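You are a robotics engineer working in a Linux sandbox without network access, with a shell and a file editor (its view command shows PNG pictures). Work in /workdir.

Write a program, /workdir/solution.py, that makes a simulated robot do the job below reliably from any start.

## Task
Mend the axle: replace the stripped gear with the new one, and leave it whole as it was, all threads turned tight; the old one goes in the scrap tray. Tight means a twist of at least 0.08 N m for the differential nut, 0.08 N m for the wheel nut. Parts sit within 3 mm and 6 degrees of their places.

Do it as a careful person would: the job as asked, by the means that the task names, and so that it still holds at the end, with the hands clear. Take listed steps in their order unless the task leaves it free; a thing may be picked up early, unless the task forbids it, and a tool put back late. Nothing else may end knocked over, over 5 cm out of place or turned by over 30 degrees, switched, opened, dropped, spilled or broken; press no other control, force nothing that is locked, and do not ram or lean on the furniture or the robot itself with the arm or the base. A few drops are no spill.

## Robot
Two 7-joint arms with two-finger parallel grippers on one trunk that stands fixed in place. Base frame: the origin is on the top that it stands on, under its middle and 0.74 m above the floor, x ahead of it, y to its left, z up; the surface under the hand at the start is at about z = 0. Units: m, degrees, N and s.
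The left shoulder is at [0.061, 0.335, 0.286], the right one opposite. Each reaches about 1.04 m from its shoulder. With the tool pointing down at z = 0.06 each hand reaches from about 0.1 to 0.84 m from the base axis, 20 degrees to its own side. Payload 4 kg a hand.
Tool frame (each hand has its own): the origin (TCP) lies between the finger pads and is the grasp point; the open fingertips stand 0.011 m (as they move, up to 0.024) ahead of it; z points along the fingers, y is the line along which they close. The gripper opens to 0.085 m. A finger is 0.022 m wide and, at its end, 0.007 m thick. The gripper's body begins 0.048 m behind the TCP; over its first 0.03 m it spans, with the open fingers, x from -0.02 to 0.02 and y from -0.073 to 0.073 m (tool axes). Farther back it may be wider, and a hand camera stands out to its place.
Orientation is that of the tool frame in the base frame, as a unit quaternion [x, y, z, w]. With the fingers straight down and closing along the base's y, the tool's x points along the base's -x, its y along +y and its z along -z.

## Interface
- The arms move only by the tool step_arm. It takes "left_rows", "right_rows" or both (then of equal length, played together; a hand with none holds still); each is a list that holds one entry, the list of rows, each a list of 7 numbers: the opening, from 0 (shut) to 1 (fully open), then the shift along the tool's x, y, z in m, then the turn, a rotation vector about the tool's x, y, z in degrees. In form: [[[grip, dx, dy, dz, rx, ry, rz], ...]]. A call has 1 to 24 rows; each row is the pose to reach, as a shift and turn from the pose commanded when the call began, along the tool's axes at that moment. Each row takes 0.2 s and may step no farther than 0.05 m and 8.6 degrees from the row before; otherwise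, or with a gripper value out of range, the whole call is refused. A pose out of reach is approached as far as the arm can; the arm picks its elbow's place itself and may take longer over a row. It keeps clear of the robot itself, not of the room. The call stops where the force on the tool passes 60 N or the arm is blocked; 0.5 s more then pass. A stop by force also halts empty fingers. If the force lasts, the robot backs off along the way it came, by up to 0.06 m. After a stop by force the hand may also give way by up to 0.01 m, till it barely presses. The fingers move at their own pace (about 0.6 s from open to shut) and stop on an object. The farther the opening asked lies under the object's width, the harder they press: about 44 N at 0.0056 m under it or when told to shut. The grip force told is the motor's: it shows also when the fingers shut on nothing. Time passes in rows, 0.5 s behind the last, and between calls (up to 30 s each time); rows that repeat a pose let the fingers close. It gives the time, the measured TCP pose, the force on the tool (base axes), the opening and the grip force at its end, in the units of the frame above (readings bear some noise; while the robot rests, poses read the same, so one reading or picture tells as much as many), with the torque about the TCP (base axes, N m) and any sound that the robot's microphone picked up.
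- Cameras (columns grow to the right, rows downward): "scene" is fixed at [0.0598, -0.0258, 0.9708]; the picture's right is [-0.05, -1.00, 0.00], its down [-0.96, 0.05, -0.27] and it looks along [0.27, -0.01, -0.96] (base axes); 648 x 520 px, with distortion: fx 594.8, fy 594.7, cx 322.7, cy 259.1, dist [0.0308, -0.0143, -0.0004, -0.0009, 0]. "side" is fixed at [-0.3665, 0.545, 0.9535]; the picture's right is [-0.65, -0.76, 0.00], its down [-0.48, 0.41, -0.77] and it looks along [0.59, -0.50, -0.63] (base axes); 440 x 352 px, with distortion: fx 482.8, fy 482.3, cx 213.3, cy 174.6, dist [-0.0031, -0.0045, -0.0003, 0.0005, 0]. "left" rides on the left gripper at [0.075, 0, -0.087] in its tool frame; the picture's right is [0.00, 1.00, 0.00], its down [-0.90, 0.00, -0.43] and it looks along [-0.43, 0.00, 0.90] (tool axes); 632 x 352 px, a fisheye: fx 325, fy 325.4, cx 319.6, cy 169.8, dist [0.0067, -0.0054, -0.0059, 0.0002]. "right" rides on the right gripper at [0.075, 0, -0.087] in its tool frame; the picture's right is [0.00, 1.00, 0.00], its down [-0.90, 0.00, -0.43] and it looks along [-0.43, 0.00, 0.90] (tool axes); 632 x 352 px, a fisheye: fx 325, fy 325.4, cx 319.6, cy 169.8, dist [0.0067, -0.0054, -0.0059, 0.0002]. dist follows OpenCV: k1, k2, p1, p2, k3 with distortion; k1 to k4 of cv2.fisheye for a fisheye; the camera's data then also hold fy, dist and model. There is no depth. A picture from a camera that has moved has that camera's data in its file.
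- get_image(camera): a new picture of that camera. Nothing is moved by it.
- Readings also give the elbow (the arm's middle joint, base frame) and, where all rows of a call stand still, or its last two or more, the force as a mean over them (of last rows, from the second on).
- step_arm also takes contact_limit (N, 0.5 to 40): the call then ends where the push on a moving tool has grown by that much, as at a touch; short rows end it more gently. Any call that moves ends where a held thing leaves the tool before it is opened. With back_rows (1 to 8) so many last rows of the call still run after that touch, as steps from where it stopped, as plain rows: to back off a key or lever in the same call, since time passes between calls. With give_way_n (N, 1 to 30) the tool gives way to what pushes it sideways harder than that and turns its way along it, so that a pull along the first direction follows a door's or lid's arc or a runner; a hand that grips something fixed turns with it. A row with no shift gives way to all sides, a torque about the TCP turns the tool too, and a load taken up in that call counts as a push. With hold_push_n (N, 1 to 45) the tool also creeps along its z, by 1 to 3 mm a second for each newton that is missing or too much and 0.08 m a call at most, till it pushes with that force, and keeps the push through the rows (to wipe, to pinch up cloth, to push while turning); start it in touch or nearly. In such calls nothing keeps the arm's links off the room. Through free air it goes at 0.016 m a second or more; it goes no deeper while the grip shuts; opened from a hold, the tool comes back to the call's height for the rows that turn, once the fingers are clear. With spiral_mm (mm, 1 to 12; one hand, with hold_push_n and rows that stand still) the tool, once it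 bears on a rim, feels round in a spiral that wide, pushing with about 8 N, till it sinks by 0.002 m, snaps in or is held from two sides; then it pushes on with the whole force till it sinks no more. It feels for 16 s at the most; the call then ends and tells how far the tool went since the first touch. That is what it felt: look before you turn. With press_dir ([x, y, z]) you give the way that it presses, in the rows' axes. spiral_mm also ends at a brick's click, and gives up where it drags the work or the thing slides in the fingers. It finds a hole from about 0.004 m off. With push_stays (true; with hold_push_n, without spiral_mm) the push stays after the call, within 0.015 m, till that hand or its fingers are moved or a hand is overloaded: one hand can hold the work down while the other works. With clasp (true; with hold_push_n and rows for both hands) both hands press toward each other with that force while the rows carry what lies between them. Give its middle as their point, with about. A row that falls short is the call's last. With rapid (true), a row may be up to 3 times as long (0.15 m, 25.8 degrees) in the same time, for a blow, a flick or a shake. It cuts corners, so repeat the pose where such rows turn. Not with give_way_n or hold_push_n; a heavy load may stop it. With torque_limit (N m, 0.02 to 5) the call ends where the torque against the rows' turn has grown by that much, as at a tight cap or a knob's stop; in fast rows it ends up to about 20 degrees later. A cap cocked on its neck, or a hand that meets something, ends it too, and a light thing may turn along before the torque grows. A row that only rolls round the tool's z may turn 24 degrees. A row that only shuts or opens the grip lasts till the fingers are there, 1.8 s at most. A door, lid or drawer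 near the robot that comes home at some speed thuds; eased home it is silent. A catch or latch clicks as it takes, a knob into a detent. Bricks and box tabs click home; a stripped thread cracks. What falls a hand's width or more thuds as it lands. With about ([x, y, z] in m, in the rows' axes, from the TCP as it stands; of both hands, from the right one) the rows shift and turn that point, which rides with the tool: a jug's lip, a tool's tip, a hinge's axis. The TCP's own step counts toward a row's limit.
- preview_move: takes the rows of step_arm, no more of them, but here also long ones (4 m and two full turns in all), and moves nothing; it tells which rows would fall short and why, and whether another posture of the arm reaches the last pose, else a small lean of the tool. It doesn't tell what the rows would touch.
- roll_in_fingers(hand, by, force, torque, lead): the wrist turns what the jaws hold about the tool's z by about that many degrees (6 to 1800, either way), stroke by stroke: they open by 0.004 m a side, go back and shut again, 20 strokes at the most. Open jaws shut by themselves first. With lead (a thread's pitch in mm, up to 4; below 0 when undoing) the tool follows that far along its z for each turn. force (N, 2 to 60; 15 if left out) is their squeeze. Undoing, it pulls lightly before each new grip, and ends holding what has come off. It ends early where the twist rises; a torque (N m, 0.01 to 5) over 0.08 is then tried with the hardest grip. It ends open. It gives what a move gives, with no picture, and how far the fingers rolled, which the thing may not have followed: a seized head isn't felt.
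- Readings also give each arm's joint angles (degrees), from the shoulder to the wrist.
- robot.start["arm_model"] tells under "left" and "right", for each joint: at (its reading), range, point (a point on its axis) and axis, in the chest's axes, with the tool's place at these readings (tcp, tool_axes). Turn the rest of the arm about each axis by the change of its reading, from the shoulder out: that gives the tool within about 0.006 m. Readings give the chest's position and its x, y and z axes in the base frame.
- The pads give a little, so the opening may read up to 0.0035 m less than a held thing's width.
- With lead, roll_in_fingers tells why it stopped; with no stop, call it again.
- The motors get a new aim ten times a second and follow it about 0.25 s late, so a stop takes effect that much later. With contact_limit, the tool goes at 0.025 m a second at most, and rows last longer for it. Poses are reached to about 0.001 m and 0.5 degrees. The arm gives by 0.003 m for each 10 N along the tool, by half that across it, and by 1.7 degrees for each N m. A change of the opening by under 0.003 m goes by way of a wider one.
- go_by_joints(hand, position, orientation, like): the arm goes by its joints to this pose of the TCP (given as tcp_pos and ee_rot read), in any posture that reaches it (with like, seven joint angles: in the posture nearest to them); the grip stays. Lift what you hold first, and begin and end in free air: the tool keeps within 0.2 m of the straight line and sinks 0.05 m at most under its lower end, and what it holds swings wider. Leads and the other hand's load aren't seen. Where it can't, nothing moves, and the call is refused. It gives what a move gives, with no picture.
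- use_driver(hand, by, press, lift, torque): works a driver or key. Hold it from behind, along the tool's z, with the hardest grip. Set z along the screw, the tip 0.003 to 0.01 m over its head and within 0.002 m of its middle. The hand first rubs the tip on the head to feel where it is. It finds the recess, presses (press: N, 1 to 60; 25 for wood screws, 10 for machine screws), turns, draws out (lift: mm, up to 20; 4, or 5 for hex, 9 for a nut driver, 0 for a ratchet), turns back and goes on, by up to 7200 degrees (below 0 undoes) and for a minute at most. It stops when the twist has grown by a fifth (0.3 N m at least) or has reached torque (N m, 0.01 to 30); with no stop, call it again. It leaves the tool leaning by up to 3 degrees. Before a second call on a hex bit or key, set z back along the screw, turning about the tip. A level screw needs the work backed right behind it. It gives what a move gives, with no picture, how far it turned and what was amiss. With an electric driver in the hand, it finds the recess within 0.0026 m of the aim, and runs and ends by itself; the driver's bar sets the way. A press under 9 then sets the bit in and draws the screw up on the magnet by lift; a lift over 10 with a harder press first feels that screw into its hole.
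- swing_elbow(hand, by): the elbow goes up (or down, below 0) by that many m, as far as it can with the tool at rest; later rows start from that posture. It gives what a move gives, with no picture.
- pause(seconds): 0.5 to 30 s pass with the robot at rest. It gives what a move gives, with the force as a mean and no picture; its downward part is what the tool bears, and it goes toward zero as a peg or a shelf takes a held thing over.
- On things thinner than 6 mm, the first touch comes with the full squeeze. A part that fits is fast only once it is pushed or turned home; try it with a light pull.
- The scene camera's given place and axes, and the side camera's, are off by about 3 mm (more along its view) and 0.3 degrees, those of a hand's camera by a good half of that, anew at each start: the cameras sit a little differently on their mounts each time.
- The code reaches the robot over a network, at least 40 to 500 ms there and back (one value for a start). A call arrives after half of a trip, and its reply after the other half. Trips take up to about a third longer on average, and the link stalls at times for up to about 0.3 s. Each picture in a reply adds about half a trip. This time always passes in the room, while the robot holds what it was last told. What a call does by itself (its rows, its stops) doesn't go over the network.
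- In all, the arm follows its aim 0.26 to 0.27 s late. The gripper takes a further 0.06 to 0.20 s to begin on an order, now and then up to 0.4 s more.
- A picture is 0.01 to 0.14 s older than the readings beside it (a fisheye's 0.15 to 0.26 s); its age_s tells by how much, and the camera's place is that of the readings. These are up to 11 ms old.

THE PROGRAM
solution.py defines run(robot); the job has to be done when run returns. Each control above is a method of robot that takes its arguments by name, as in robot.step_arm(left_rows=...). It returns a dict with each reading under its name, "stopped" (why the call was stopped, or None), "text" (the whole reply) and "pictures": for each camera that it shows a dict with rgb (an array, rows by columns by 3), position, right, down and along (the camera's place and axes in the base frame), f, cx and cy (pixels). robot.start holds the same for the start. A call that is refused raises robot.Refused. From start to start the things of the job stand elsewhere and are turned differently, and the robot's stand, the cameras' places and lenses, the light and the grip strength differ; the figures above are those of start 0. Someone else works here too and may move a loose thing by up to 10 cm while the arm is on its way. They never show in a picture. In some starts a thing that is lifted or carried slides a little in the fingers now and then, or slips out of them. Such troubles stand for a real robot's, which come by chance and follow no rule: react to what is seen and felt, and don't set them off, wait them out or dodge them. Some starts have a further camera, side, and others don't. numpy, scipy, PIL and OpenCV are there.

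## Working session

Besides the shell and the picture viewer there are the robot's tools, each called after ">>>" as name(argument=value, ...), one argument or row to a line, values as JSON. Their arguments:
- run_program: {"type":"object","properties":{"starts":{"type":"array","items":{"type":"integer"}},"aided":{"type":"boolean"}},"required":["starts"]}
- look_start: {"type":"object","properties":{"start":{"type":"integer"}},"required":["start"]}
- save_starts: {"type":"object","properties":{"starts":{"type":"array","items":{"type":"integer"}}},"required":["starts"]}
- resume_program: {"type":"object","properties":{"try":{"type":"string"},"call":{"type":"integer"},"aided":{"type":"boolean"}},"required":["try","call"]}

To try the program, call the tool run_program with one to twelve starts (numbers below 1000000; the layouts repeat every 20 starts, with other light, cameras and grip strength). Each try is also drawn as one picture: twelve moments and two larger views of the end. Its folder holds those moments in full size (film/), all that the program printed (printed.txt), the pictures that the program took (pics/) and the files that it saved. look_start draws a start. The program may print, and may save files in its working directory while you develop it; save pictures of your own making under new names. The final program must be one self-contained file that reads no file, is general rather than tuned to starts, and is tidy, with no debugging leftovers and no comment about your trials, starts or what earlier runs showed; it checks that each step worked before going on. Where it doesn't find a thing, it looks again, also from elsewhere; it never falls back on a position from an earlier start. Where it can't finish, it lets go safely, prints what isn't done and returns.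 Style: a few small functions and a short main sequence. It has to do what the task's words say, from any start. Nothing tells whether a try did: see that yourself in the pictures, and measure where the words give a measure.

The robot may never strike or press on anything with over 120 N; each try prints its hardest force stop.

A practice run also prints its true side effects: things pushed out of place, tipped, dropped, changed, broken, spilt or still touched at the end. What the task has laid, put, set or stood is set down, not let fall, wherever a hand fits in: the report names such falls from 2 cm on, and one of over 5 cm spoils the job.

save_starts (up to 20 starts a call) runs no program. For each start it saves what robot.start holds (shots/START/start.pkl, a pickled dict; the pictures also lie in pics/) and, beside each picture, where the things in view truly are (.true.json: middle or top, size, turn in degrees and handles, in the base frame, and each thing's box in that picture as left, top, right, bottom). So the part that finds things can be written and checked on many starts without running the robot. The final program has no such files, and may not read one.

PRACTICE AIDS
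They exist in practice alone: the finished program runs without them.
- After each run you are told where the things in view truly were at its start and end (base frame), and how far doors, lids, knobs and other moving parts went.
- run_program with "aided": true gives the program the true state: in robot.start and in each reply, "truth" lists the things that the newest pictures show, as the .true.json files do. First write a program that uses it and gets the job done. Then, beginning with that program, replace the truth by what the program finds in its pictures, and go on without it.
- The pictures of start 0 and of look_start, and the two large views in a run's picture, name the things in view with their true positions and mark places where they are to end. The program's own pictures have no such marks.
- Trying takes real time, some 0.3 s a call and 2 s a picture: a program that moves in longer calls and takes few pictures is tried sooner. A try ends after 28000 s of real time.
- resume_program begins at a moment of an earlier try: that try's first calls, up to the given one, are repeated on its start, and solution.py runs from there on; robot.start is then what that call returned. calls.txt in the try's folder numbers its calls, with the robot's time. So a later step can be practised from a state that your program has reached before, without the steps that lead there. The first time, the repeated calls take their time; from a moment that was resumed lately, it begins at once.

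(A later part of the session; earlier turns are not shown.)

View /tmp/m0.png

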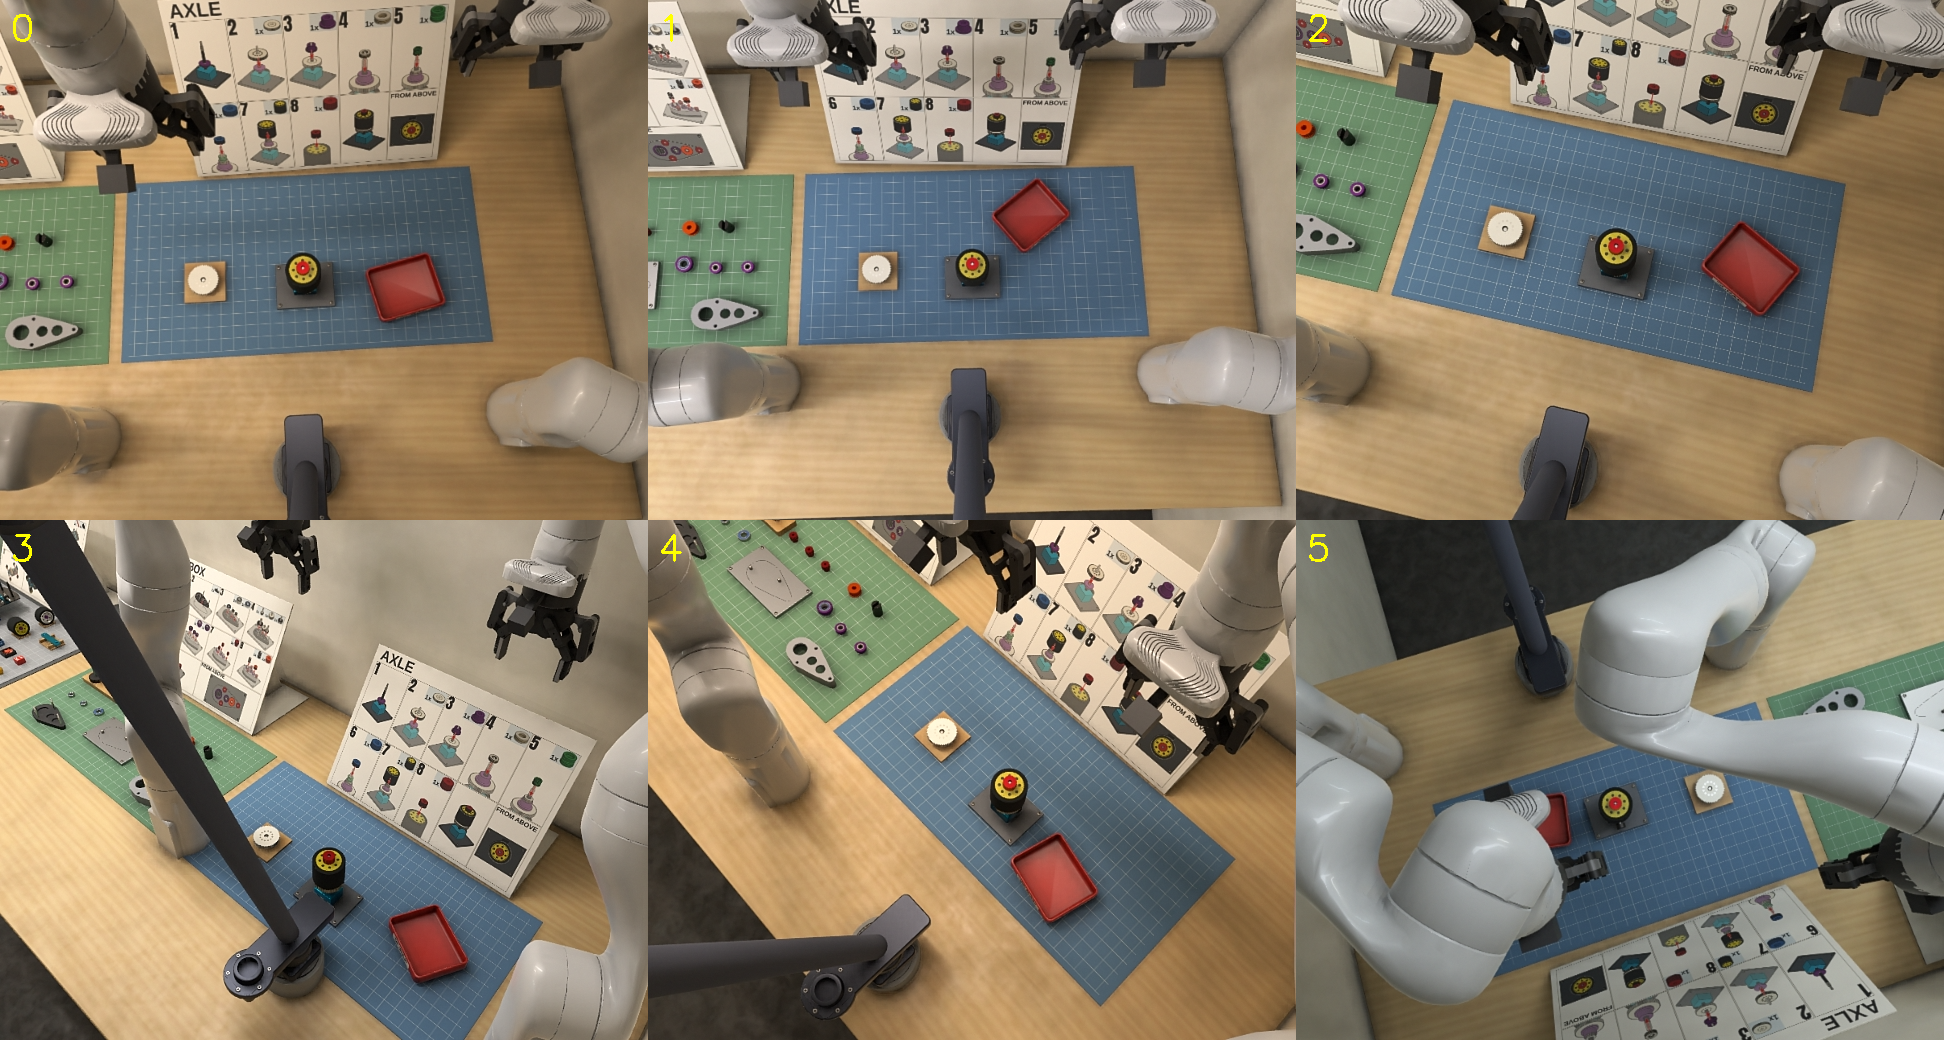

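View /tmp/m6.png

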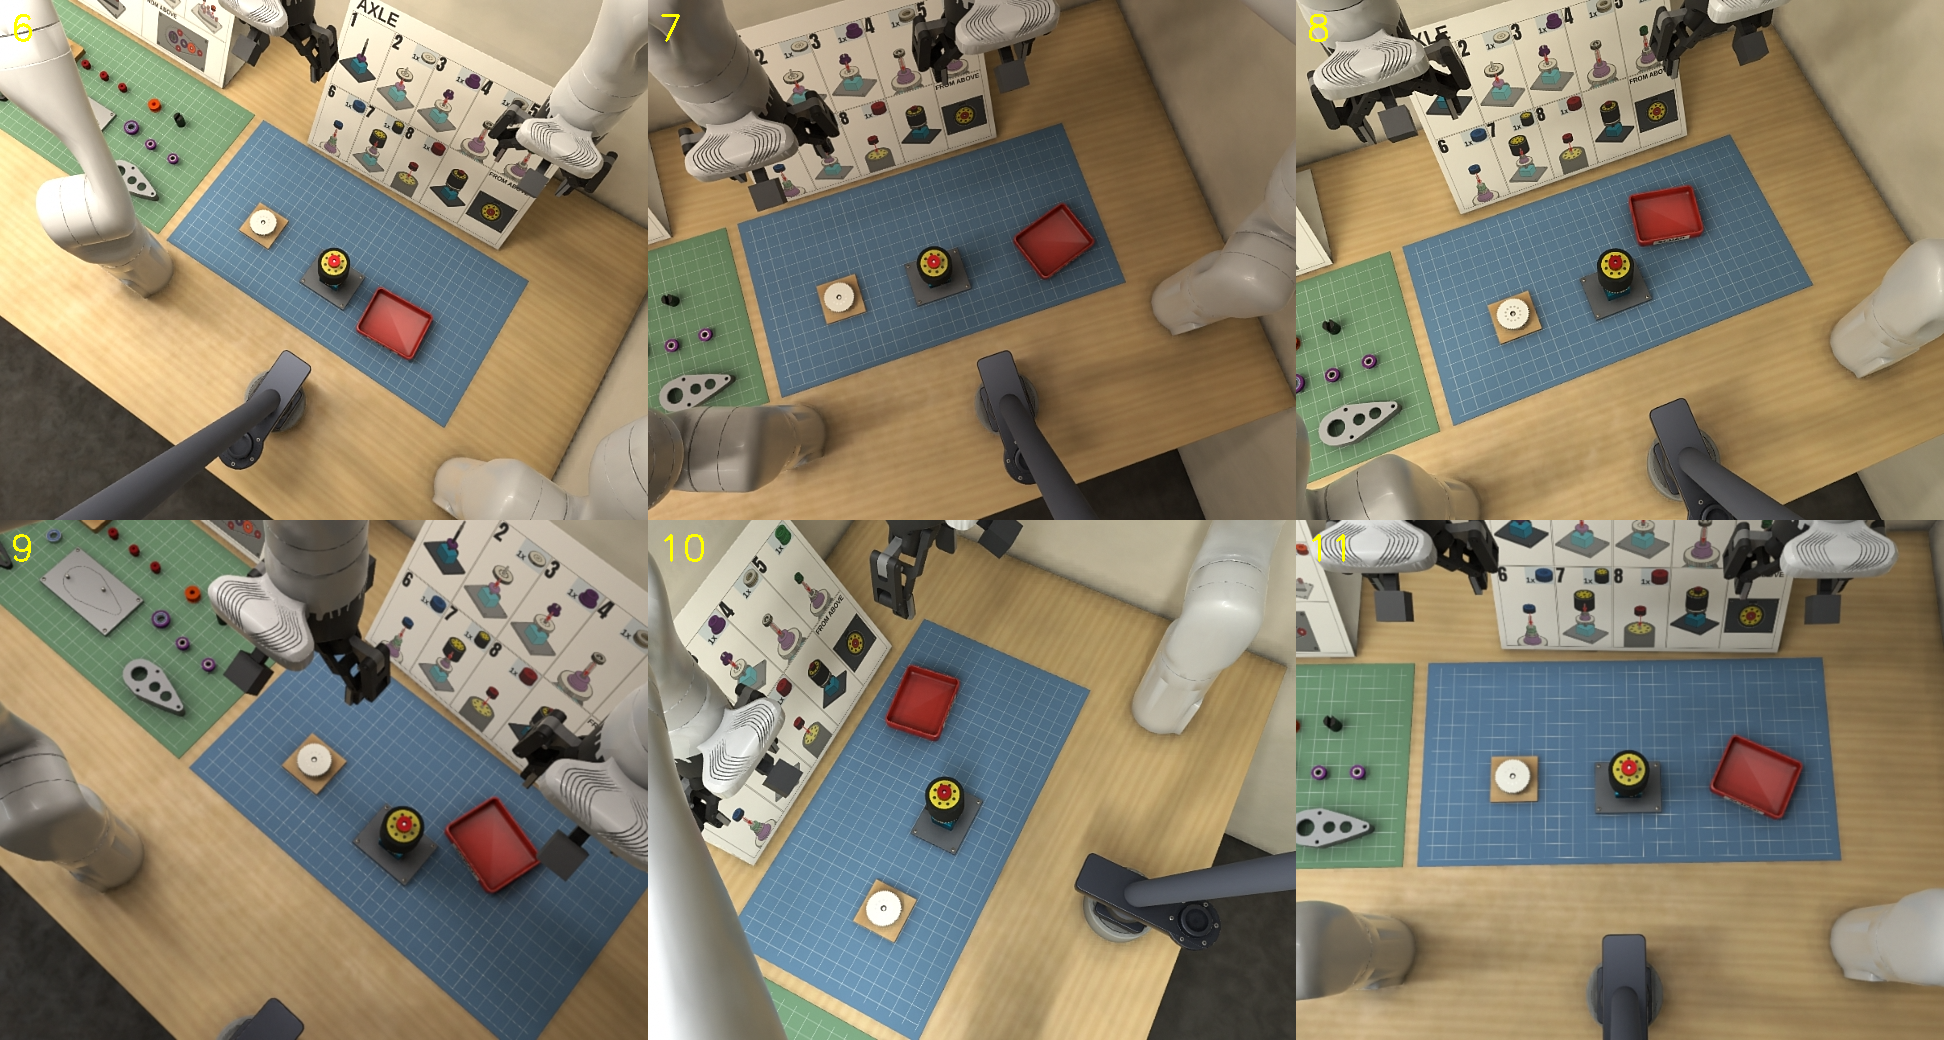

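View /tmp/m12.png

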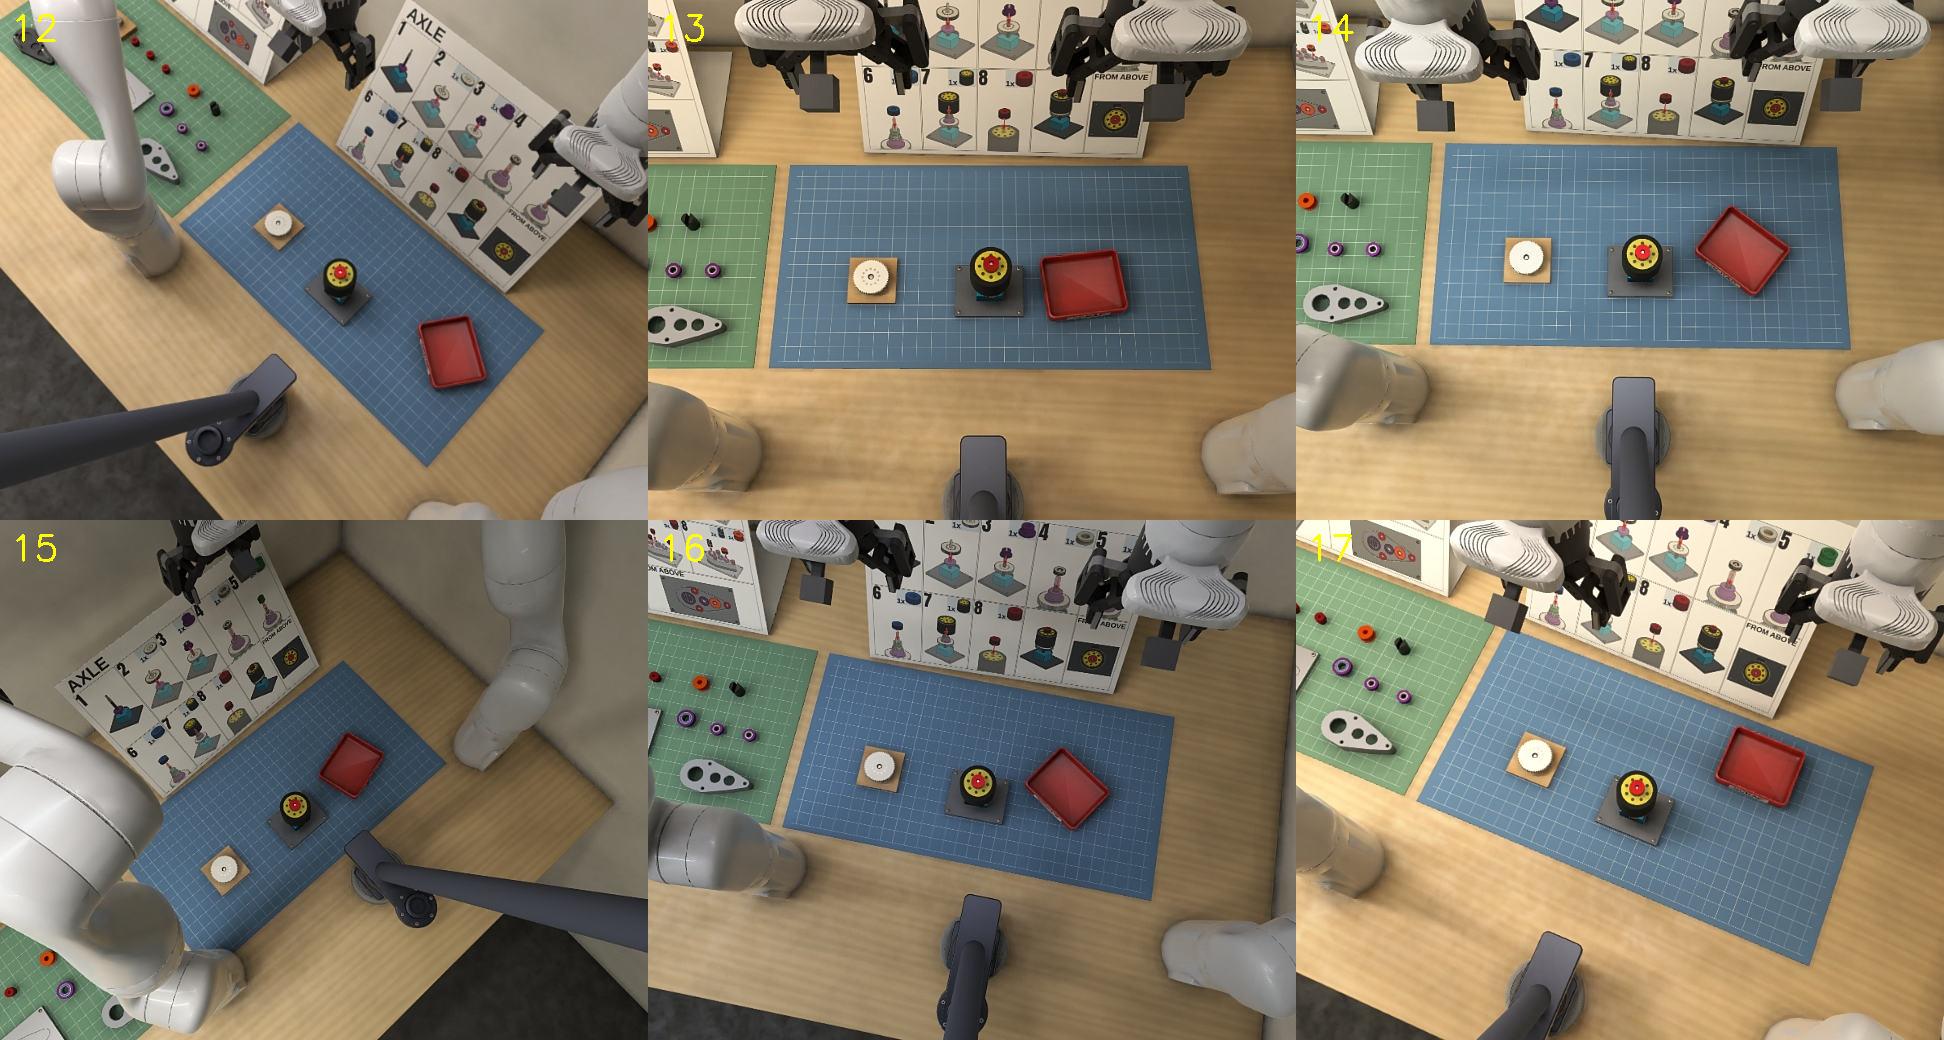

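```bash
cd /workdir; python3 -c "
import json,glob
for s in range(20):
    T={}
    for f in glob.glob(f'shots/{s}/pics/*.true.json'):
        for t in json.load(open(f))['things']:
            if 'centre' in t: T[t['name']]=t
    print(s)
    for n in sorted(T): t=T[n]; print('    ',n,t['centre'],t['size'],t['yaw'],t['foot_top_z'])
"
```

```text
0
     foam wheel [0.283, -0.01, 0.086] [0.054, 0.054, 0.044] -90.0 [0.064, 0.108]
     leaflet [0.588, -0.041, 0.133] [0.42, 0.193, 0.265] -89.0 [0.0, 0.265]
     new gear [0.298, 0.155, 0.019] [0.049, 0.049, 0.008] -90.0 [0.015, 0.023]
     scrap tray [0.268, -0.173, 0.013] [0.11, 0.09, 0.022] -77.0 [0.002, 0.024]
     stripped gear [0.283, -0.01, 0.056] [0.049, 0.049, 0.008] -90.0 [0.052, 0.06]
     wheel nut [0.283, -0.01, 0.115] [0.02, 0.02, 0.012] -90.0 [0.109, 0.121]
1
     drive cup [0.333, 0.42, 0.015] [0.018, 0.018, 0.026] -90.0 [0.002, 0.028]
     foam wheel [0.233, -0.01, 0.086] [0.054, 0.054, 0.044] -90.0 [0.064, 0.108]
     leaflet [0.539, 0.021, 0.133] [0.42, 0.193, 0.265] -92.0 [0.0, 0.265]
     new gear [0.248, 0.155, 0.019] [0.049, 0.049, 0.008] -90.0 [0.015, 0.023]
     scrap tray [0.34, -0.116, 0.013] [0.11, 0.09, 0.022] -52.0 [0.002, 0.024]
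     small bearing carrier [0.26, 0.38, 0.008] [0.021, 0.021, 0.012] -90.0 [0.002, 0.014]
     stripped gear [0.233, -0.01, 0.056] [0.049, 0.049, 0.008] -90.0 [0.052, 0.06]
     wheel nut [0.233, -0.01, 0.115] [0.02, 0.02, 0.012] -90.0 [0.109, 0.121]
2
     foam wheel [0.283, -0.01, 0.086] [0.054, 0.054, 0.044] -90.0 [0.064, 0.108]
     leaflet [0.596, -0.005, 0.133] [0.42, 0.193, 0.265] -89.0 [0.0, 0.265]
     new gear [0.298, 0.155, 0.019] [0.049, 0.049, 0.008] -90.0 [0.015, 0.023]
     scrap tray [0.321, -0.194, 0.013] [0.11, 0.09, 0.022] -119.0 [0.002, 0.024]
     stripped gear [0.283, -0.01, 0.056] [0.049, 0.049, 0.008] -90.0 [0.052, 0.06]
     wheel nut [0.283, -0.01, 0.115] [0.02, 0.02, 0.012] -90.0 [0.109, 0.121]
3
     belt pulley [0.233, 0.535, 0.009] [0.024, 0.024, 0.013] -90.0 [0.002, 0.015]
     drive cup [0.233, 0.47, 0.015] [0.018, 0.018, 0.026] -90.0 [0.002, 0.028]
     foam wheel [0.133, 0.04, 0.086] [0.054, 0.054, 0.044] -90.0 [0.064, 0.108]
     leaflet [0.439, 0.66, 0.133] [0.42, 0.193, 0.265] -90.0 [0.0, 0.265]
     new gear [0.148, 0.205, 0.019] [0.049, 0.049, 0.008] -90.0 [0.015, 0.023]
     small bearing carrier [0.16, 0.485, 0.008] [0.021, 0.021, 0.012] -90.0 [0.002, 0.014]
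     stripped gear [0.133, 0.04, 0.056] [0.049, 0.049, 0.008] -90.0 [0.052, 0.06]
     wheel nut [0.133, 0.04, 0.115] [0.02, 0.02, 0.012] -90.0 [0.109, 0.121]
4
     foam wheel [0.283, 0.04, 0.086] [0.054, 0.054, 0.044] -90.0 [0.064, 0.108]
     leaflet [0.581, 0.093, 0.133] [0.42, 0.193, 0.265] -90.0 [0.0, 0.265]
     new gear [0.298, 0.205, 0.019] [0.049, 0.049, 0.008] -90.0 [0.015, 0.023]
     scrap tray [0.256, -0.088, 0.013] [0.11, 0.09, 0.022] -104.0 [0.002, 0.024]
     stripped gear [0.283, 0.04, 0.056] [0.049, 0.049, 0.008] -90.0 [0.052, 0.06]
     wheel nut [0.283, 0.04, 0.115] [0.02, 0.02, 0.012] -90.0 [0.109, 0.121]
5
     belt pulley [0.383, 0.535, 0.009] [0.024, 0.024, 0.013] -90.0 [0.002, 0.015]
     drive cup [0.383, 0.47, 0.015] [0.018, 0.018, 0.026] -90.0 [0.002, 0.028]
     foam wheel [0.283, 0.04, 0.086] [0.054, 0.054, 0.044] -90.0 [0.064, 0.108]
     large bearing carrier [0.318, 0.54, 0.008] [0.029, 0.029, 0.012] -90.0 [0.002, 0.014]
     leaflet [0.592, 0.067, 0.133] [0.42, 0.193, 0.265] -89.0 [0.0, 0.265]
     new gear [0.298, 0.205, 0.019] [0.049, 0.049, 0.008] -90.0 [0.015, 0.023]
     scrap tray [0.262, -0.096, 0.013] [0.11, 0.09, 0.022] -100.0 [0.002, 0.024]
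     small bearing carrier [0.31, 0.485, 0.008] [0.021, 0.021, 0.012] -90.0 [0.002, 0.014]
     stripped gear [0.283, 0.04, 0.056] [0.049, 0.049, 0.008] -90.0 [0.052, 0.06]
     upper gear case [0.228, 0.459, 0.013] [0.112, 0.054, 0.022] -90.0 [0.002, 0.024]
     wheel nut [0.283, 0.04, 0.115] [0.02, 0.02, 0.012] -90.0 [0.109, 0.121]
6
     belt pulley [0.333, 0.535, 0.009] [0.024, 0.024, 0.013] -90.0 [0.002, 0.015]
     drive cup [0.333, 0.47, 0.015] [0.018, 0.018, 0.026] -90.0 [0.002, 0.028]
     foam wheel [0.233, 0.04, 0.086] [0.054, 0.054, 0.044] -90.0 [0.064, 0.108]
     large bearing carrier [0.268, 0.54, 0.008] [0.029, 0.029, 0.012] -90.0 [0.002, 0.014]
     leaflet [0.541, 0.03, 0.133] [0.42, 0.193, 0.265] -88.0 [0.0, 0.265]
     new gear [0.248, 0.205, 0.019] [0.049, 0.049, 0.008] -90.0 [0.015, 0.023]
     scrap tray [0.225, -0.096, 0.013] [0.11, 0.09, 0.022] -86.0 [0.002, 0.024]
     small bearing carrier [0.26, 0.485, 0.008] [0.021, 0.021, 0.012] -90.0 [0.002, 0.014]
     stripped gear [0.233, 0.04, 0.056] [0.049, 0.049, 0.008] -90.0 [0.052, 0.06]
     upper gear case [0.178, 0.459, 0.013] [0.112, 0.054, 0.022] -90.0 [0.002, 0.024]
     wheel nut [0.233, 0.04, 0.115] [0.02, 0.02, 0.012] -90.0 [0.109, 0.121]
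7
     foam wheel [0.233, 0.04, 0.086] [0.054, 0.054, 0.044] -90.0 [0.064, 0.108]
     leaflet [0.538, 0.072, 0.133] [0.42, 0.193, 0.265] -90.0 [0.0, 0.265]
     new gear [0.248, 0.205, 0.019] [0.049, 0.049, 0.008] -90.0 [0.015, 0.023]
     scrap tray [0.227, -0.165, 0.013] [0.11, 0.09, 0.022] -72.0 [0.002, 0.024]
     stripped gear [0.233, 0.04, 0.056] [0.049, 0.049, 0.008] -90.0 [0.052, 0.06]
     wheel nut [0.233, 0.04, 0.115] [0.02, 0.02, 0.012] -90.0 [0.109, 0.121]
8
     drive cup [0.383, 0.42, 0.015] [0.018, 0.018, 0.026] -90.0 [0.002, 0.028]
     foam wheel [0.283, -0.01, 0.086] [0.054, 0.054, 0.044] -90.0 [0.064, 0.108]
     leaflet [0.601, -0.026, 0.133] [0.42, 0.193, 0.265] -89.0 [0.0, 0.265]
     new gear [0.298, 0.155, 0.019] [0.049, 0.049, 0.008] -90.0 [0.015, 0.023]
     scrap tray [0.37, -0.134, 0.013] [0.11, 0.09, 0.022] -101.0 [0.002, 0.024]
     small bearing carrier [0.31, 0.38, 0.008] [0.021, 0.021, 0.012] -90.0 [0.002, 0.014]
     stripped gear [0.283, -0.01, 0.056] [0.049, 0.049, 0.008] -90.0 [0.052, 0.06]
     wheel nut [0.283, -0.01, 0.115] [0.02, 0.02, 0.012] -90.0 [0.109, 0.121]
9
     foam wheel [0.333, 0.04, 0.086] [0.054, 0.054, 0.044] -90.0 [0.064, 0.108]
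     leaflet [0.639, 0.068, 0.133] [0.42, 0.193, 0.265] -93.0 [0.0, 0.265]
     new gear [0.348, 0.205, 0.019] [0.049, 0.049, 0.008] -90.0 [0.015, 0.023]
     scrap tray [0.419, -0.063, 0.013] [0.11, 0.09, 0.022] -107.0 [0.002, 0.024]
     small bearing carrier [0.36, 0.43, 0.008] [0.021, 0.021, 0.012] -90.0 [0.002, 0.014]
     stripped gear [0.333, 0.04, 0.056] [0.049, 0.049, 0.008] -90.0 [0.052, 0.06]
     wheel nut [0.333, 0.04, 0.115] [0.02, 0.02, 0.012] -90.0 [0.109, 0.121]
10
     drive cup [0.383, 0.42, 0.015] [0.018, 0.018, 0.026] -90.0 [0.002, 0.028]
     foam wheel [0.283, -0.01, 0.086] [0.054, 0.054, 0.044] -90.0 [0.064, 0.108]
     leaflet [0.6, -0.025, 0.133] [0.42, 0.193, 0.265] -90.0 [0.0, 0.265]
     new gear [0.298, 0.155, 0.019] [0.049, 0.049, 0.008] -90.0 [0.015, 0.023]
     scrap tray [0.405, -0.161, 0.013] [0.11, 0.09, 0.022] -83.0 [0.002, 0.024]
     small bearing carrier [0.31, 0.435, 0.008] [0.021, 0.021, 0.012] -90.0 [0.002, 0.014]
     stripped gear [0.283, -0.01, 0.056] [0.049, 0.049, 0.008] -90.0 [0.052, 0.06]
     wheel nut [0.283, -0.01, 0.115] [0.02, 0.02, 0.012] -90.0 [0.109, 0.121]
11
     belt pulley [0.383, 0.485, 0.009] [0.024, 0.024, 0.013] -90.0 [0.002, 0.015]
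     drive cup [0.383, 0.42, 0.015] [0.018, 0.018, 0.026] -90.0 [0.002, 0.028]
     foam wheel [0.283, -0.01, 0.086] [0.054, 0.054, 0.044] -90.0 [0.064, 0.108]
     leaflet [0.592, -0.034, 0.133] [0.42, 0.193, 0.265] -92.0 [0.0, 0.265]
     new gear [0.298, 0.155, 0.019] [0.049, 0.049, 0.008] -90.0 [0.015, 0.023]
     scrap tray [0.293, -0.194, 0.013] [0.11, 0.09, 0.022] -115.0 [0.002, 0.024]
     small bearing carrier [0.31, 0.435, 0.008] [0.021, 0.021, 0.012] -90.0 [0.002, 0.014]
     stripped gear [0.283, -0.01, 0.056] [0.049, 0.049, 0.008] -90.0 [0.052, 0.06]
     upper gear case [0.228, 0.409, 0.013] [0.112, 0.054, 0.022] -90.0 [0.002, 0.024]
     wheel nut [0.283, -0.01, 0.115] [0.02, 0.02, 0.012] -90.0 [0.109, 0.121]
12
     belt pulley [0.333, 0.535, 0.009] [0.024, 0.024, 0.013] -90.0 [0.002, 0.015]
     drive cup [0.333, 0.47, 0.015] [0.018, 0.018, 0.026] -90.0 [0.002, 0.028]
     foam wheel [0.233, 0.04, 0.086] [0.054, 0.054, 0.044] -90.0 [0.064, 0.108]
     large bearing carrier [0.268, 0.54, 0.008] [0.029, 0.029, 0.012] -90.0 [0.002, 0.014]
     leaflet [0.537, 0.038, 0.133] [0.42, 0.193, 0.265] -91.0 [0.0, 0.265]
     new gear [0.248, 0.205, 0.019] [0.049, 0.049, 0.008] -90.0 [0.015, 0.023]
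     scrap tray [0.289, -0.168, 0.013] [0.11, 0.09, 0.022] -125.0 [0.002, 0.024]
     small bearing carrier [0.26, 0.485, 0.008] [0.021, 0.021, 0.012] -90.0 [0.002, 0.014]
     stripped gear [0.233, 0.04, 0.056] [0.049, 0.049, 0.008] -90.0 [0.052, 0.06]
     upper gear case [0.178, 0.459, 0.013] [0.112, 0.054, 0.022] -90.0 [0.002, 0.024]
     wheel nut [0.233, 0.04, 0.115] [0.02, 0.02, 0.012] -90.0 [0.109, 0.121]
13
     foam wheel [0.283, -0.01, 0.086] [0.054, 0.054, 0.044] -90.0 [0.064, 0.108]
     leaflet [0.594, -0.034, 0.133] [0.42, 0.193, 0.265] -91.0 [0.0, 0.265]
     new gear [0.297, 0.155, 0.019] [0.049, 0.049, 0.008] -86.0 [0.015, 0.023]
     scrap tray [0.289, -0.14, 0.013] [0.11, 0.09, 0.022] -83.0 [0.002, 0.024]
     stripped gear [0.283, -0.01, 0.056] [0.049, 0.049, 0.008] -90.0 [0.052, 0.06]
     wheel nut [0.283, -0.01, 0.115] [0.02, 0.02, 0.012] -90.0 [0.109, 0.121]
14
     drive cup [0.333, 0.42, 0.015] [0.018, 0.018, 0.026] -90.0 [0.002, 0.028]
     foam wheel [0.233, -0.01, 0.086] [0.054, 0.054, 0.044] -90.0 [0.064, 0.108]
     leaflet [0.54, -0.047, 0.133] [0.42, 0.193, 0.265] -93.0 [0.0, 0.265]
     new gear [0.248, 0.155, 0.019] [0.049, 0.049, 0.008] -90.0 [0.015, 0.023]
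     scrap tray [0.264, -0.157, 0.013] [0.11, 0.09, 0.022] -128.0 [0.002, 0.024]
     small bearing carrier [0.26, 0.435, 0.008] [0.021, 0.021, 0.012] -90.0 [0.002, 0.014]
     stripped gear [0.233, -0.01, 0.056] [0.049, 0.049, 0.008] -90.0 [0.052, 0.06]
     wheel nut [0.233, -0.01, 0.115] [0.02, 0.02, 0.012] -90.0 [0.109, 0.121]
15
     drive cup [0.283, 0.47, 0.015] [0.018, 0.018, 0.026] -90.0 [0.002, 0.028]
     foam wheel [0.183, 0.04, 0.086] [0.054, 0.054, 0.044] -90.0 [0.064, 0.108]
     leaflet [0.491, 0.003, 0.133] [0.42, 0.193, 0.265] -88.0 [0.0, 0.265]
     new gear [0.198, 0.205, 0.019] [0.049, 0.049, 0.008] -90.0 [0.015, 0.023]
     scrap tray [0.194, -0.109, 0.013] [0.11, 0.09, 0.022] -74.0 [0.002, 0.024]
     stripped gear [0.183, 0.04, 0.056] [0.049, 0.049, 0.008] -90.0 [0.052, 0.06]
     wheel nut [0.183, 0.04, 0.115] [0.02, 0.02, 0.012] -90.0 [0.109, 0.121]
16
     drive cup [0.333, 0.47, 0.015] [0.018, 0.018, 0.026] -90.0 [0.002, 0.028]
     foam wheel [0.233, 0.04, 0.086] [0.054, 0.054, 0.044] -90.0 [0.064, 0.108]
     leaflet [0.541, 0.062, 0.133] [0.42, 0.193, 0.265] -88.0 [0.0, 0.265]
     new gear [0.248, 0.205, 0.019] [0.049, 0.049, 0.008] -90.0 [0.015, 0.023]
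     scrap tray [0.273, -0.1, 0.013] [0.11, 0.09, 0.022] -124.0 [0.002, 0.024]
     small bearing carrier [0.26, 0.485, 0.008] [0.021, 0.021, 0.012] -90.0 [0.002, 0.014]
     stripped gear [0.233, 0.04, 0.056] [0.049, 0.049, 0.008] -90.0 [0.052, 0.06]
     wheel nut [0.233, 0.04, 0.115] [0.02, 0.02, 0.012] -90.0 [0.109, 0.121]
17
     foam wheel [0.283, -0.01, 0.086] [0.054, 0.054, 0.044] -90.0 [0.064, 0.108]
     leaflet [0.597, 0.061, 0.133] [0.42, 0.193, 0.265] -92.0 [0.0, 0.265]
     new gear [0.298, 0.155, 0.019] [0.049, 0.049, 0.008] -90.0 [0.015, 0.023]
     scrap tray [0.412, -0.153, 0.013] [0.11, 0.09, 0.022] -91.0 [0.002, 0.024]
     stripped gear [0.283, -0.01, 0.056] [0.049, 0.049, 0.008] -90.0 [0.052, 0.06]
     wheel nut [0.283, -0.01, 0.115] [0.02, 0.02, 0.012] -90.0 [0.109, 0.121]
18
     drive cup [0.383, 0.42, 0.015] [0.018, 0.018, 0.026] -90.0 [0.002, 0.028]
     foam wheel [0.283, -0.01, 0.086] [0.054, 0.054, 0.044] -90.0 [0.064, 0.108]
     leaflet [0.592, 0.002, 0.133] [0.42, 0.193, 0.265] -89.0 [0.0, 0.265]
     new gear [0.298, 0.155, 0.019] [0.049, 0.049, 0.008] -90.0 [0.015, 0.023]
     scrap tray [0.391, -0.111, 0.013] [0.11, 0.09, 0.022] -108.0 [0.002, 0.024]
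     small bearing carrier [0.31, 0.435, 0.008] [0.021, 0.021, 0.012] -90.0 [0.002, 0.014]
     stripped gear [0.283, -0.01, 0.056] [0.049, 0.049, 0.008] -90.0 [0.052, 0.06]
     upper gear case [0.228, 0.409, 0.013] [0.112, 0.054, 0.022] -90.0 [0.002, 0.024]
     wheel nut [0.283, -0.01, 0.115] [0.02, 0.02, 0.012] -90.0 [0.109, 0.121]
19
     belt pulley [0.233, 0.535, 0.009] [0.024, 0.024, 0.013] -90.0 [0.002, 0.015]
     drive cup [0.233, 0.47, 0.015] [0.018, 0.018, 0.026] -90.0 [0.002, 0.028]
     foam wheel [0.133, 0.04, 0.086] [0.054, 0.054, 0.044] -90.0 [0.064, 0.108]
     leaflet [0.442, 0.018, 0.133] [0.42, 0.193, 0.265] -90.0 [0.0, 0.265]
     new gear [0.148, 0.205, 0.019] [0.049, 0.049, 0.008] -90.0 [0.015, 0.023]
     scrap tray [0.206, -0.125, 0.013] [0.11, 0.09, 0.022] -126.0 [0.002, 0.024]
     small bearing carrier [0.16, 0.485, 0.008] [0.021, 0.021, 0.012] -90.0 [0.002, 0.014]
     stripped gear [0.133, 0.04, 0.056] [0.049, 0.049, 0.008] -90.0 [0.052, 0.06]
     wheel nut [0.133, 0.04, 0.115] [0.02, 0.02, 0.012] -90.0 [0.109, 0.121]
```

```bash
mkdir -p /workdir/dev; cd /workdir; cat > dev/base.py <<'EOF'
import numpy as np, cv2, pickle, json
from scipy.spatial.transform import Rotation as Rot

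def down(yaw=0.0, pitch=0.0):
    """fingers down; yaw about base z; pitch>0 swings the fingers toward tool -x (away from camera)"""
    return Rot.from_euler('z', yaw, degrees=True) * Rot.from_quat([0, 1, 0, 0]) * Rot.from_euler('y', -pitch, degrees=True)

class Arm:
    def __init__(s, robot, side):
        s.robot, s.side, s.r, s.grip = robot, side, robot.start, 1.0
    @property
    def pos(s): return np.array(s.r[s.side + '_tcp_pos'])
    @property
    def rot(s): return Rot.from_quat(s.r[s.side + '_ee_rot'])
    @property
    def force(s): return np.array(s.r[s.side + '_force'])
    @property
    def moment(s): return np.array(s.r[s.side + '_moment'])
    @property
    def gap(s): return s.r[s.side + '_finger_gap']
    def rows(s, rows, **kw):
        s.r = s.robot.step_arm(**{s.side + '_rows': [[[float(v) for v in r] for r in rows]]}, **kw)
        return s.r
    def move(s, pos=None, rot=None, step=0.04, **kw):
        for _ in range(4):
            p = s.pos if pos is None else np.array(pos, float)
            R = s.rot if rot is None else rot
            d = s.rot.inv().apply(p - s.pos)
            w = (s.rot.inv() * R).as_rotvec(degrees=True)
            n = int(max(1, np.ceil(np.linalg.norm(d) / step), np.ceil(np.linalg.norm(w) / 8)))
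            s.rows([[s.grip, *(d * k / n), *(w * k / n)] for k in range(1, min(n, 24) + 1)], **kw)
            if n <= 24 or s.r['stopped']: break
        return s.r
    def setgrip(s, gap, **kw):
        s.grip = float(np.clip(gap / 0.085, 0, 1))
        return s.rows([[s.grip, 0, 0, 0, 0, 0, 0]], **kw)
    def show(s, tag=''):
        k = s.side
        print(tag, 't', s.r['clock'], 'pos', s.pos, 'rv', np.round((s.rot * down().inv()).as_rotvec(degrees=True), 2), 'F', s.force, 'M', s.moment, 'gap', s.gap, 'gf', s.r[k + '_gripper_force'], 'J', s.r[k + '_joint angles'], 'stop', s.r['stopped'])

def snap(robot, cam, name):
    r = robot.get_image(camera=cam)
    p = r['pictures'][cam]
    pickle.dump({'pic': p, 'truth': r.get('truth'), 'r': {k: v for k, v in r.items() if k not in ('pictures', 'truth')}}, open(f'{name}.pkl', 'wb'))
    cv2.imwrite(f'{name}.png', p['rgb'][:, :, ::-1])
    return r

def cam_pose(look_at, dist, yaw, pitch):
    """TCP pose so that the camera looks at the point from dist"""
    R = down(yaw, pitch)
    along = R.apply([-0.43, 0, 0.903])
    c = np.array(look_at) - along * dist
    return c - R.apply([0.075, 0, -0.087]), R
EOF
cat dev/base.py > solution.py; cat >> solution.py <<'EOF'

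def run(robot):
    L, R = Arm(robot, 'left'), Arm(robot, 'right')
    ax = np.array([0.283, -0.01, 0])
    r = R.move([0.33, -0.25, 0.3], down(0)); R.show()
    print(r['text']); print(r.keys(), r['pictures'].keys())
    L.move([0.33, 0.25, 0.3], down(0)); L.show()
    for i, (y, z, x) in enumerate([(0.06, 0.19, 0.55), (-0.13, 0.19, 0.55), (0.06, 0.07, 0.51), (-0.13, 0.07, 0.51)]):
        p, Q = cam_pose([x, y, z], 0.2, 0, 25)
        R.move(p, Q); R.show('leaf')
        snap(robot, 'right', f'leaf{i}')
    R.move([0.28, -0.2, 0.25], down(0)); R.show()
    R.move([0.283, -0.01, 0.16], down(0)); R.show()
    snap(robot, 'right', 'top0')
    R.move([0.283, -0.01, 0.16], down(90)); R.show()
    snap(robot, 'right', 'top90')
    R.move([0.283, -0.2, 0.2], down(90)); R.show()
    p, Q = cam_pose([0.283, -0.01, 0.07], 0.17, 90, 40)
    R.move(p, Q); R.show('side')
    snap(robot, 'right', 'side0')
    R.move([0.283, -0.2, 0.25], down(90)); R.show()
    L.move([0.298, 0.155, 0.07], down(0)); L.show()
    snap(robot, 'left', 'gear0')
    L.move([0.298, 0.155, 0.25], down(0)); L.show()
EOF
```

```text
(no output)
```

>>> run_program(
  starts=[0],
  aided=true,
)

```text
start 0: the program ran to its end; ended at 30 s after 22 calls; force stops 0; side effects: none; picture: runs/002_start0/film.png
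truly, at the start (base frame, m): new gear middle [0.298, 0.155, 0.019], turned -90.0 degrees; foam wheel middle [0.283, -0.01, 0.086], turned -90.0 degrees; wheel nut middle [0.283, -0.01, 0.115], turned -90.0 degrees; stripped gear middle [0.283, -0.01, 0.056], turned -90.0 degrees; scrap tray top [0.268, -0.173, 0.006], turned 103.0 degrees; leaflet middle [0.588, -0.041, 0.133], turned -89.0 degrees; scrap tray middle [0.268, -0.173, 0.013], turned -77.0 degrees
truly, at the end (base frame, m): new gear middle [0.298, 0.155, 0.019], turned -90.0 degrees; foam wheel middle [0.283, -0.01, 0.086], turned -90.0 degrees; wheel nut middle [0.283, -0.01, 0.115], turned -90.0 degrees; stripped gear middle [0.283, -0.01, 0.056], turned -90.0 degrees; scrap tray top [0.268, -0.173, 0.006], turned 103.0 degrees; scrap tray middle [0.268, -0.173, 0.013], turned -77.0 degrees; small bearing carrier middle [0.31, 0.38, 0.008], turned -90.0 degrees; leaflet middle [0.588, -0.041, 0.133], turned -89.0 degrees; upper gear case middle [0.228, 0.409, 0.013], turned -90.0 degrees; drive cup middle [0.383, 0.42, 0.015], turned -90.0 degrees; small bearing carrier middle [0.31, 0.435, 0.008], turned -90.0 degrees; large bearing carrier middle [0.318, 0.49, 0.008], turned -90.0 degrees; belt pulley middle [0.383, 0.485, 0.009], turned -90.0 degrees
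p None
leaf t 6.2 pos [0.5005 0.0592 0.2711] rv [  0.   -25.07   0.23] F [ 0.1  0.  -0.2] M [0.03 0.02 0.03] gap 0.0852 gf 0.0 J [25.8, 35.5, -44.8, 79.8, 50.7, 68.6, 100.4] stop None
leaf t 8.7 pos [ 0.4972 -0.1283  0.2686] rv [ -0.23 -24.71  -0.12] F [ 0.2 -0.1  0.3] M [0.   0.05 0.02] gap 0.0852 gf 0.1 J [-5.4, 19.2, -50.3, 104.1, 41.0, 50.9, 115.9] stop None
leaf t 11.3 pos [0.4653 0.0598 0.1531] rv [  0.35 -24.96   0.12] F [-0.2 -0.4  0.1] M [0.   0.02 0.06] gap 0.0852 gf 0.0 J [30.3, 40.4, -39.3, 95.0, 60.4, 54.8, 82.1] stop None
leaf t 13.8 pos [ 0.4561 -0.1287  0.1497] rv [ -0.23 -25.29  -0.23] F [ 0.   1.1 -0.5] M [-0.01 -0.02  0.  ] gap 0.0852 gf 0.1 J [8.4, 25.2, -38.0, 122.0, 65.0, 35.4, 84.3] stop None
 t 15.7 pos [ 0.2828 -0.2002  0.2484] rv [0.34 0.   0.34] F [ 0.4  0.3 -0.7] M [0.01 0.03 0.02] gap 0.0852 gf 0.0 J [-57.5, 14.3, -99.1, 119.4, 15.6, 63.6, 131.5] stop None
 t 18.5 pos [ 0.2805 -0.0142  0.1605] rv [-0.34  0.34 -0.11] F [ 0.7 -1.2  0.3] M [-0.02  0.03  0.  ] gap 0.0852 gf 0.1 J [15.7, 33.5, -57.5, 108.9, 33.6, 57.0, 91.5] stop None
 t 22.4 pos [ 0.2848 -0.0076  0.1611] rv [-0.13 -0.25 89.84] F [ 0.5 -0.4 -0.4] M [-0.01  0.02 -0.01] gap 0.0852 gf 0.3 J [8.7, 47.9, -79.0, 107.8, 50.9, 70.1, 164.6] stop None
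 t 24.3 pos [ 0.2825 -0.1471  0.1901] rv [-0.38 -0.76 90.65] F [ 0.2 -0.1 -0.5] M [ 0.03  0.02 -0.03] gap 0.0852 gf 0.0 J [-18.0, 52.8, -104.4, 122.8, 52.1, 80.8, 164.0] stop stopped in row 5 (right hand): the arm was blocked (forearm on something outside); the commanded pose is now the measured one
side t 25.2 pos [ 0.2829 -0.1406  0.1872] rv [ 0.25 -2.29 90.64] F [ 0.   0.2 -0.6] M [-0.01  0.02 -0.02] gap 0.0852 gf 0.0 J [-18.0, 53.0, -104.5, 123.6, 53.4, 79.2, 163.2] stop stopped in row 2 (right hand): the arm was blocked (forearm on something outside); the commanded pose is now the measured one
 t 26.2 pos [ 0.2795 -0.1416  0.193 ] rv [-0.   -2.43 91.93] F [-0.2  0.  -0.2] M [0.01 0.01 0.02] gap 0.0852 gf 0.2 J [-17.9, 52.8, -105.9, 123.5, 52.7, 80.3, 163.7] stop stopped in row 2 (right hand): the arm was blocked (forearm on something outside); the commanded pose is now the measured one
 t 28.3 pos [0.2966 0.154  0.0669] rv [0.   0.11 0.  ] F [ 0.2  1.1 -0.5] M [-0.02  0.04  0.01] gap 0.0851 gf 0.1 J [22.0, 26.4, -18.6, 132.5, 20.6, 23.7, 122.2] stop None
 t 30.0 pos [0.2985 0.1548 0.2521] rv [ 0.   -0.11  0.11] F [ 1.  -0.2 -0.4] M [-0.03  0.03  0.02] gap 0.0851 gf 0.4 J [6.9, 3.5, -30.7, 114.4, 2.2, 62.5, 141.4] stop None
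```

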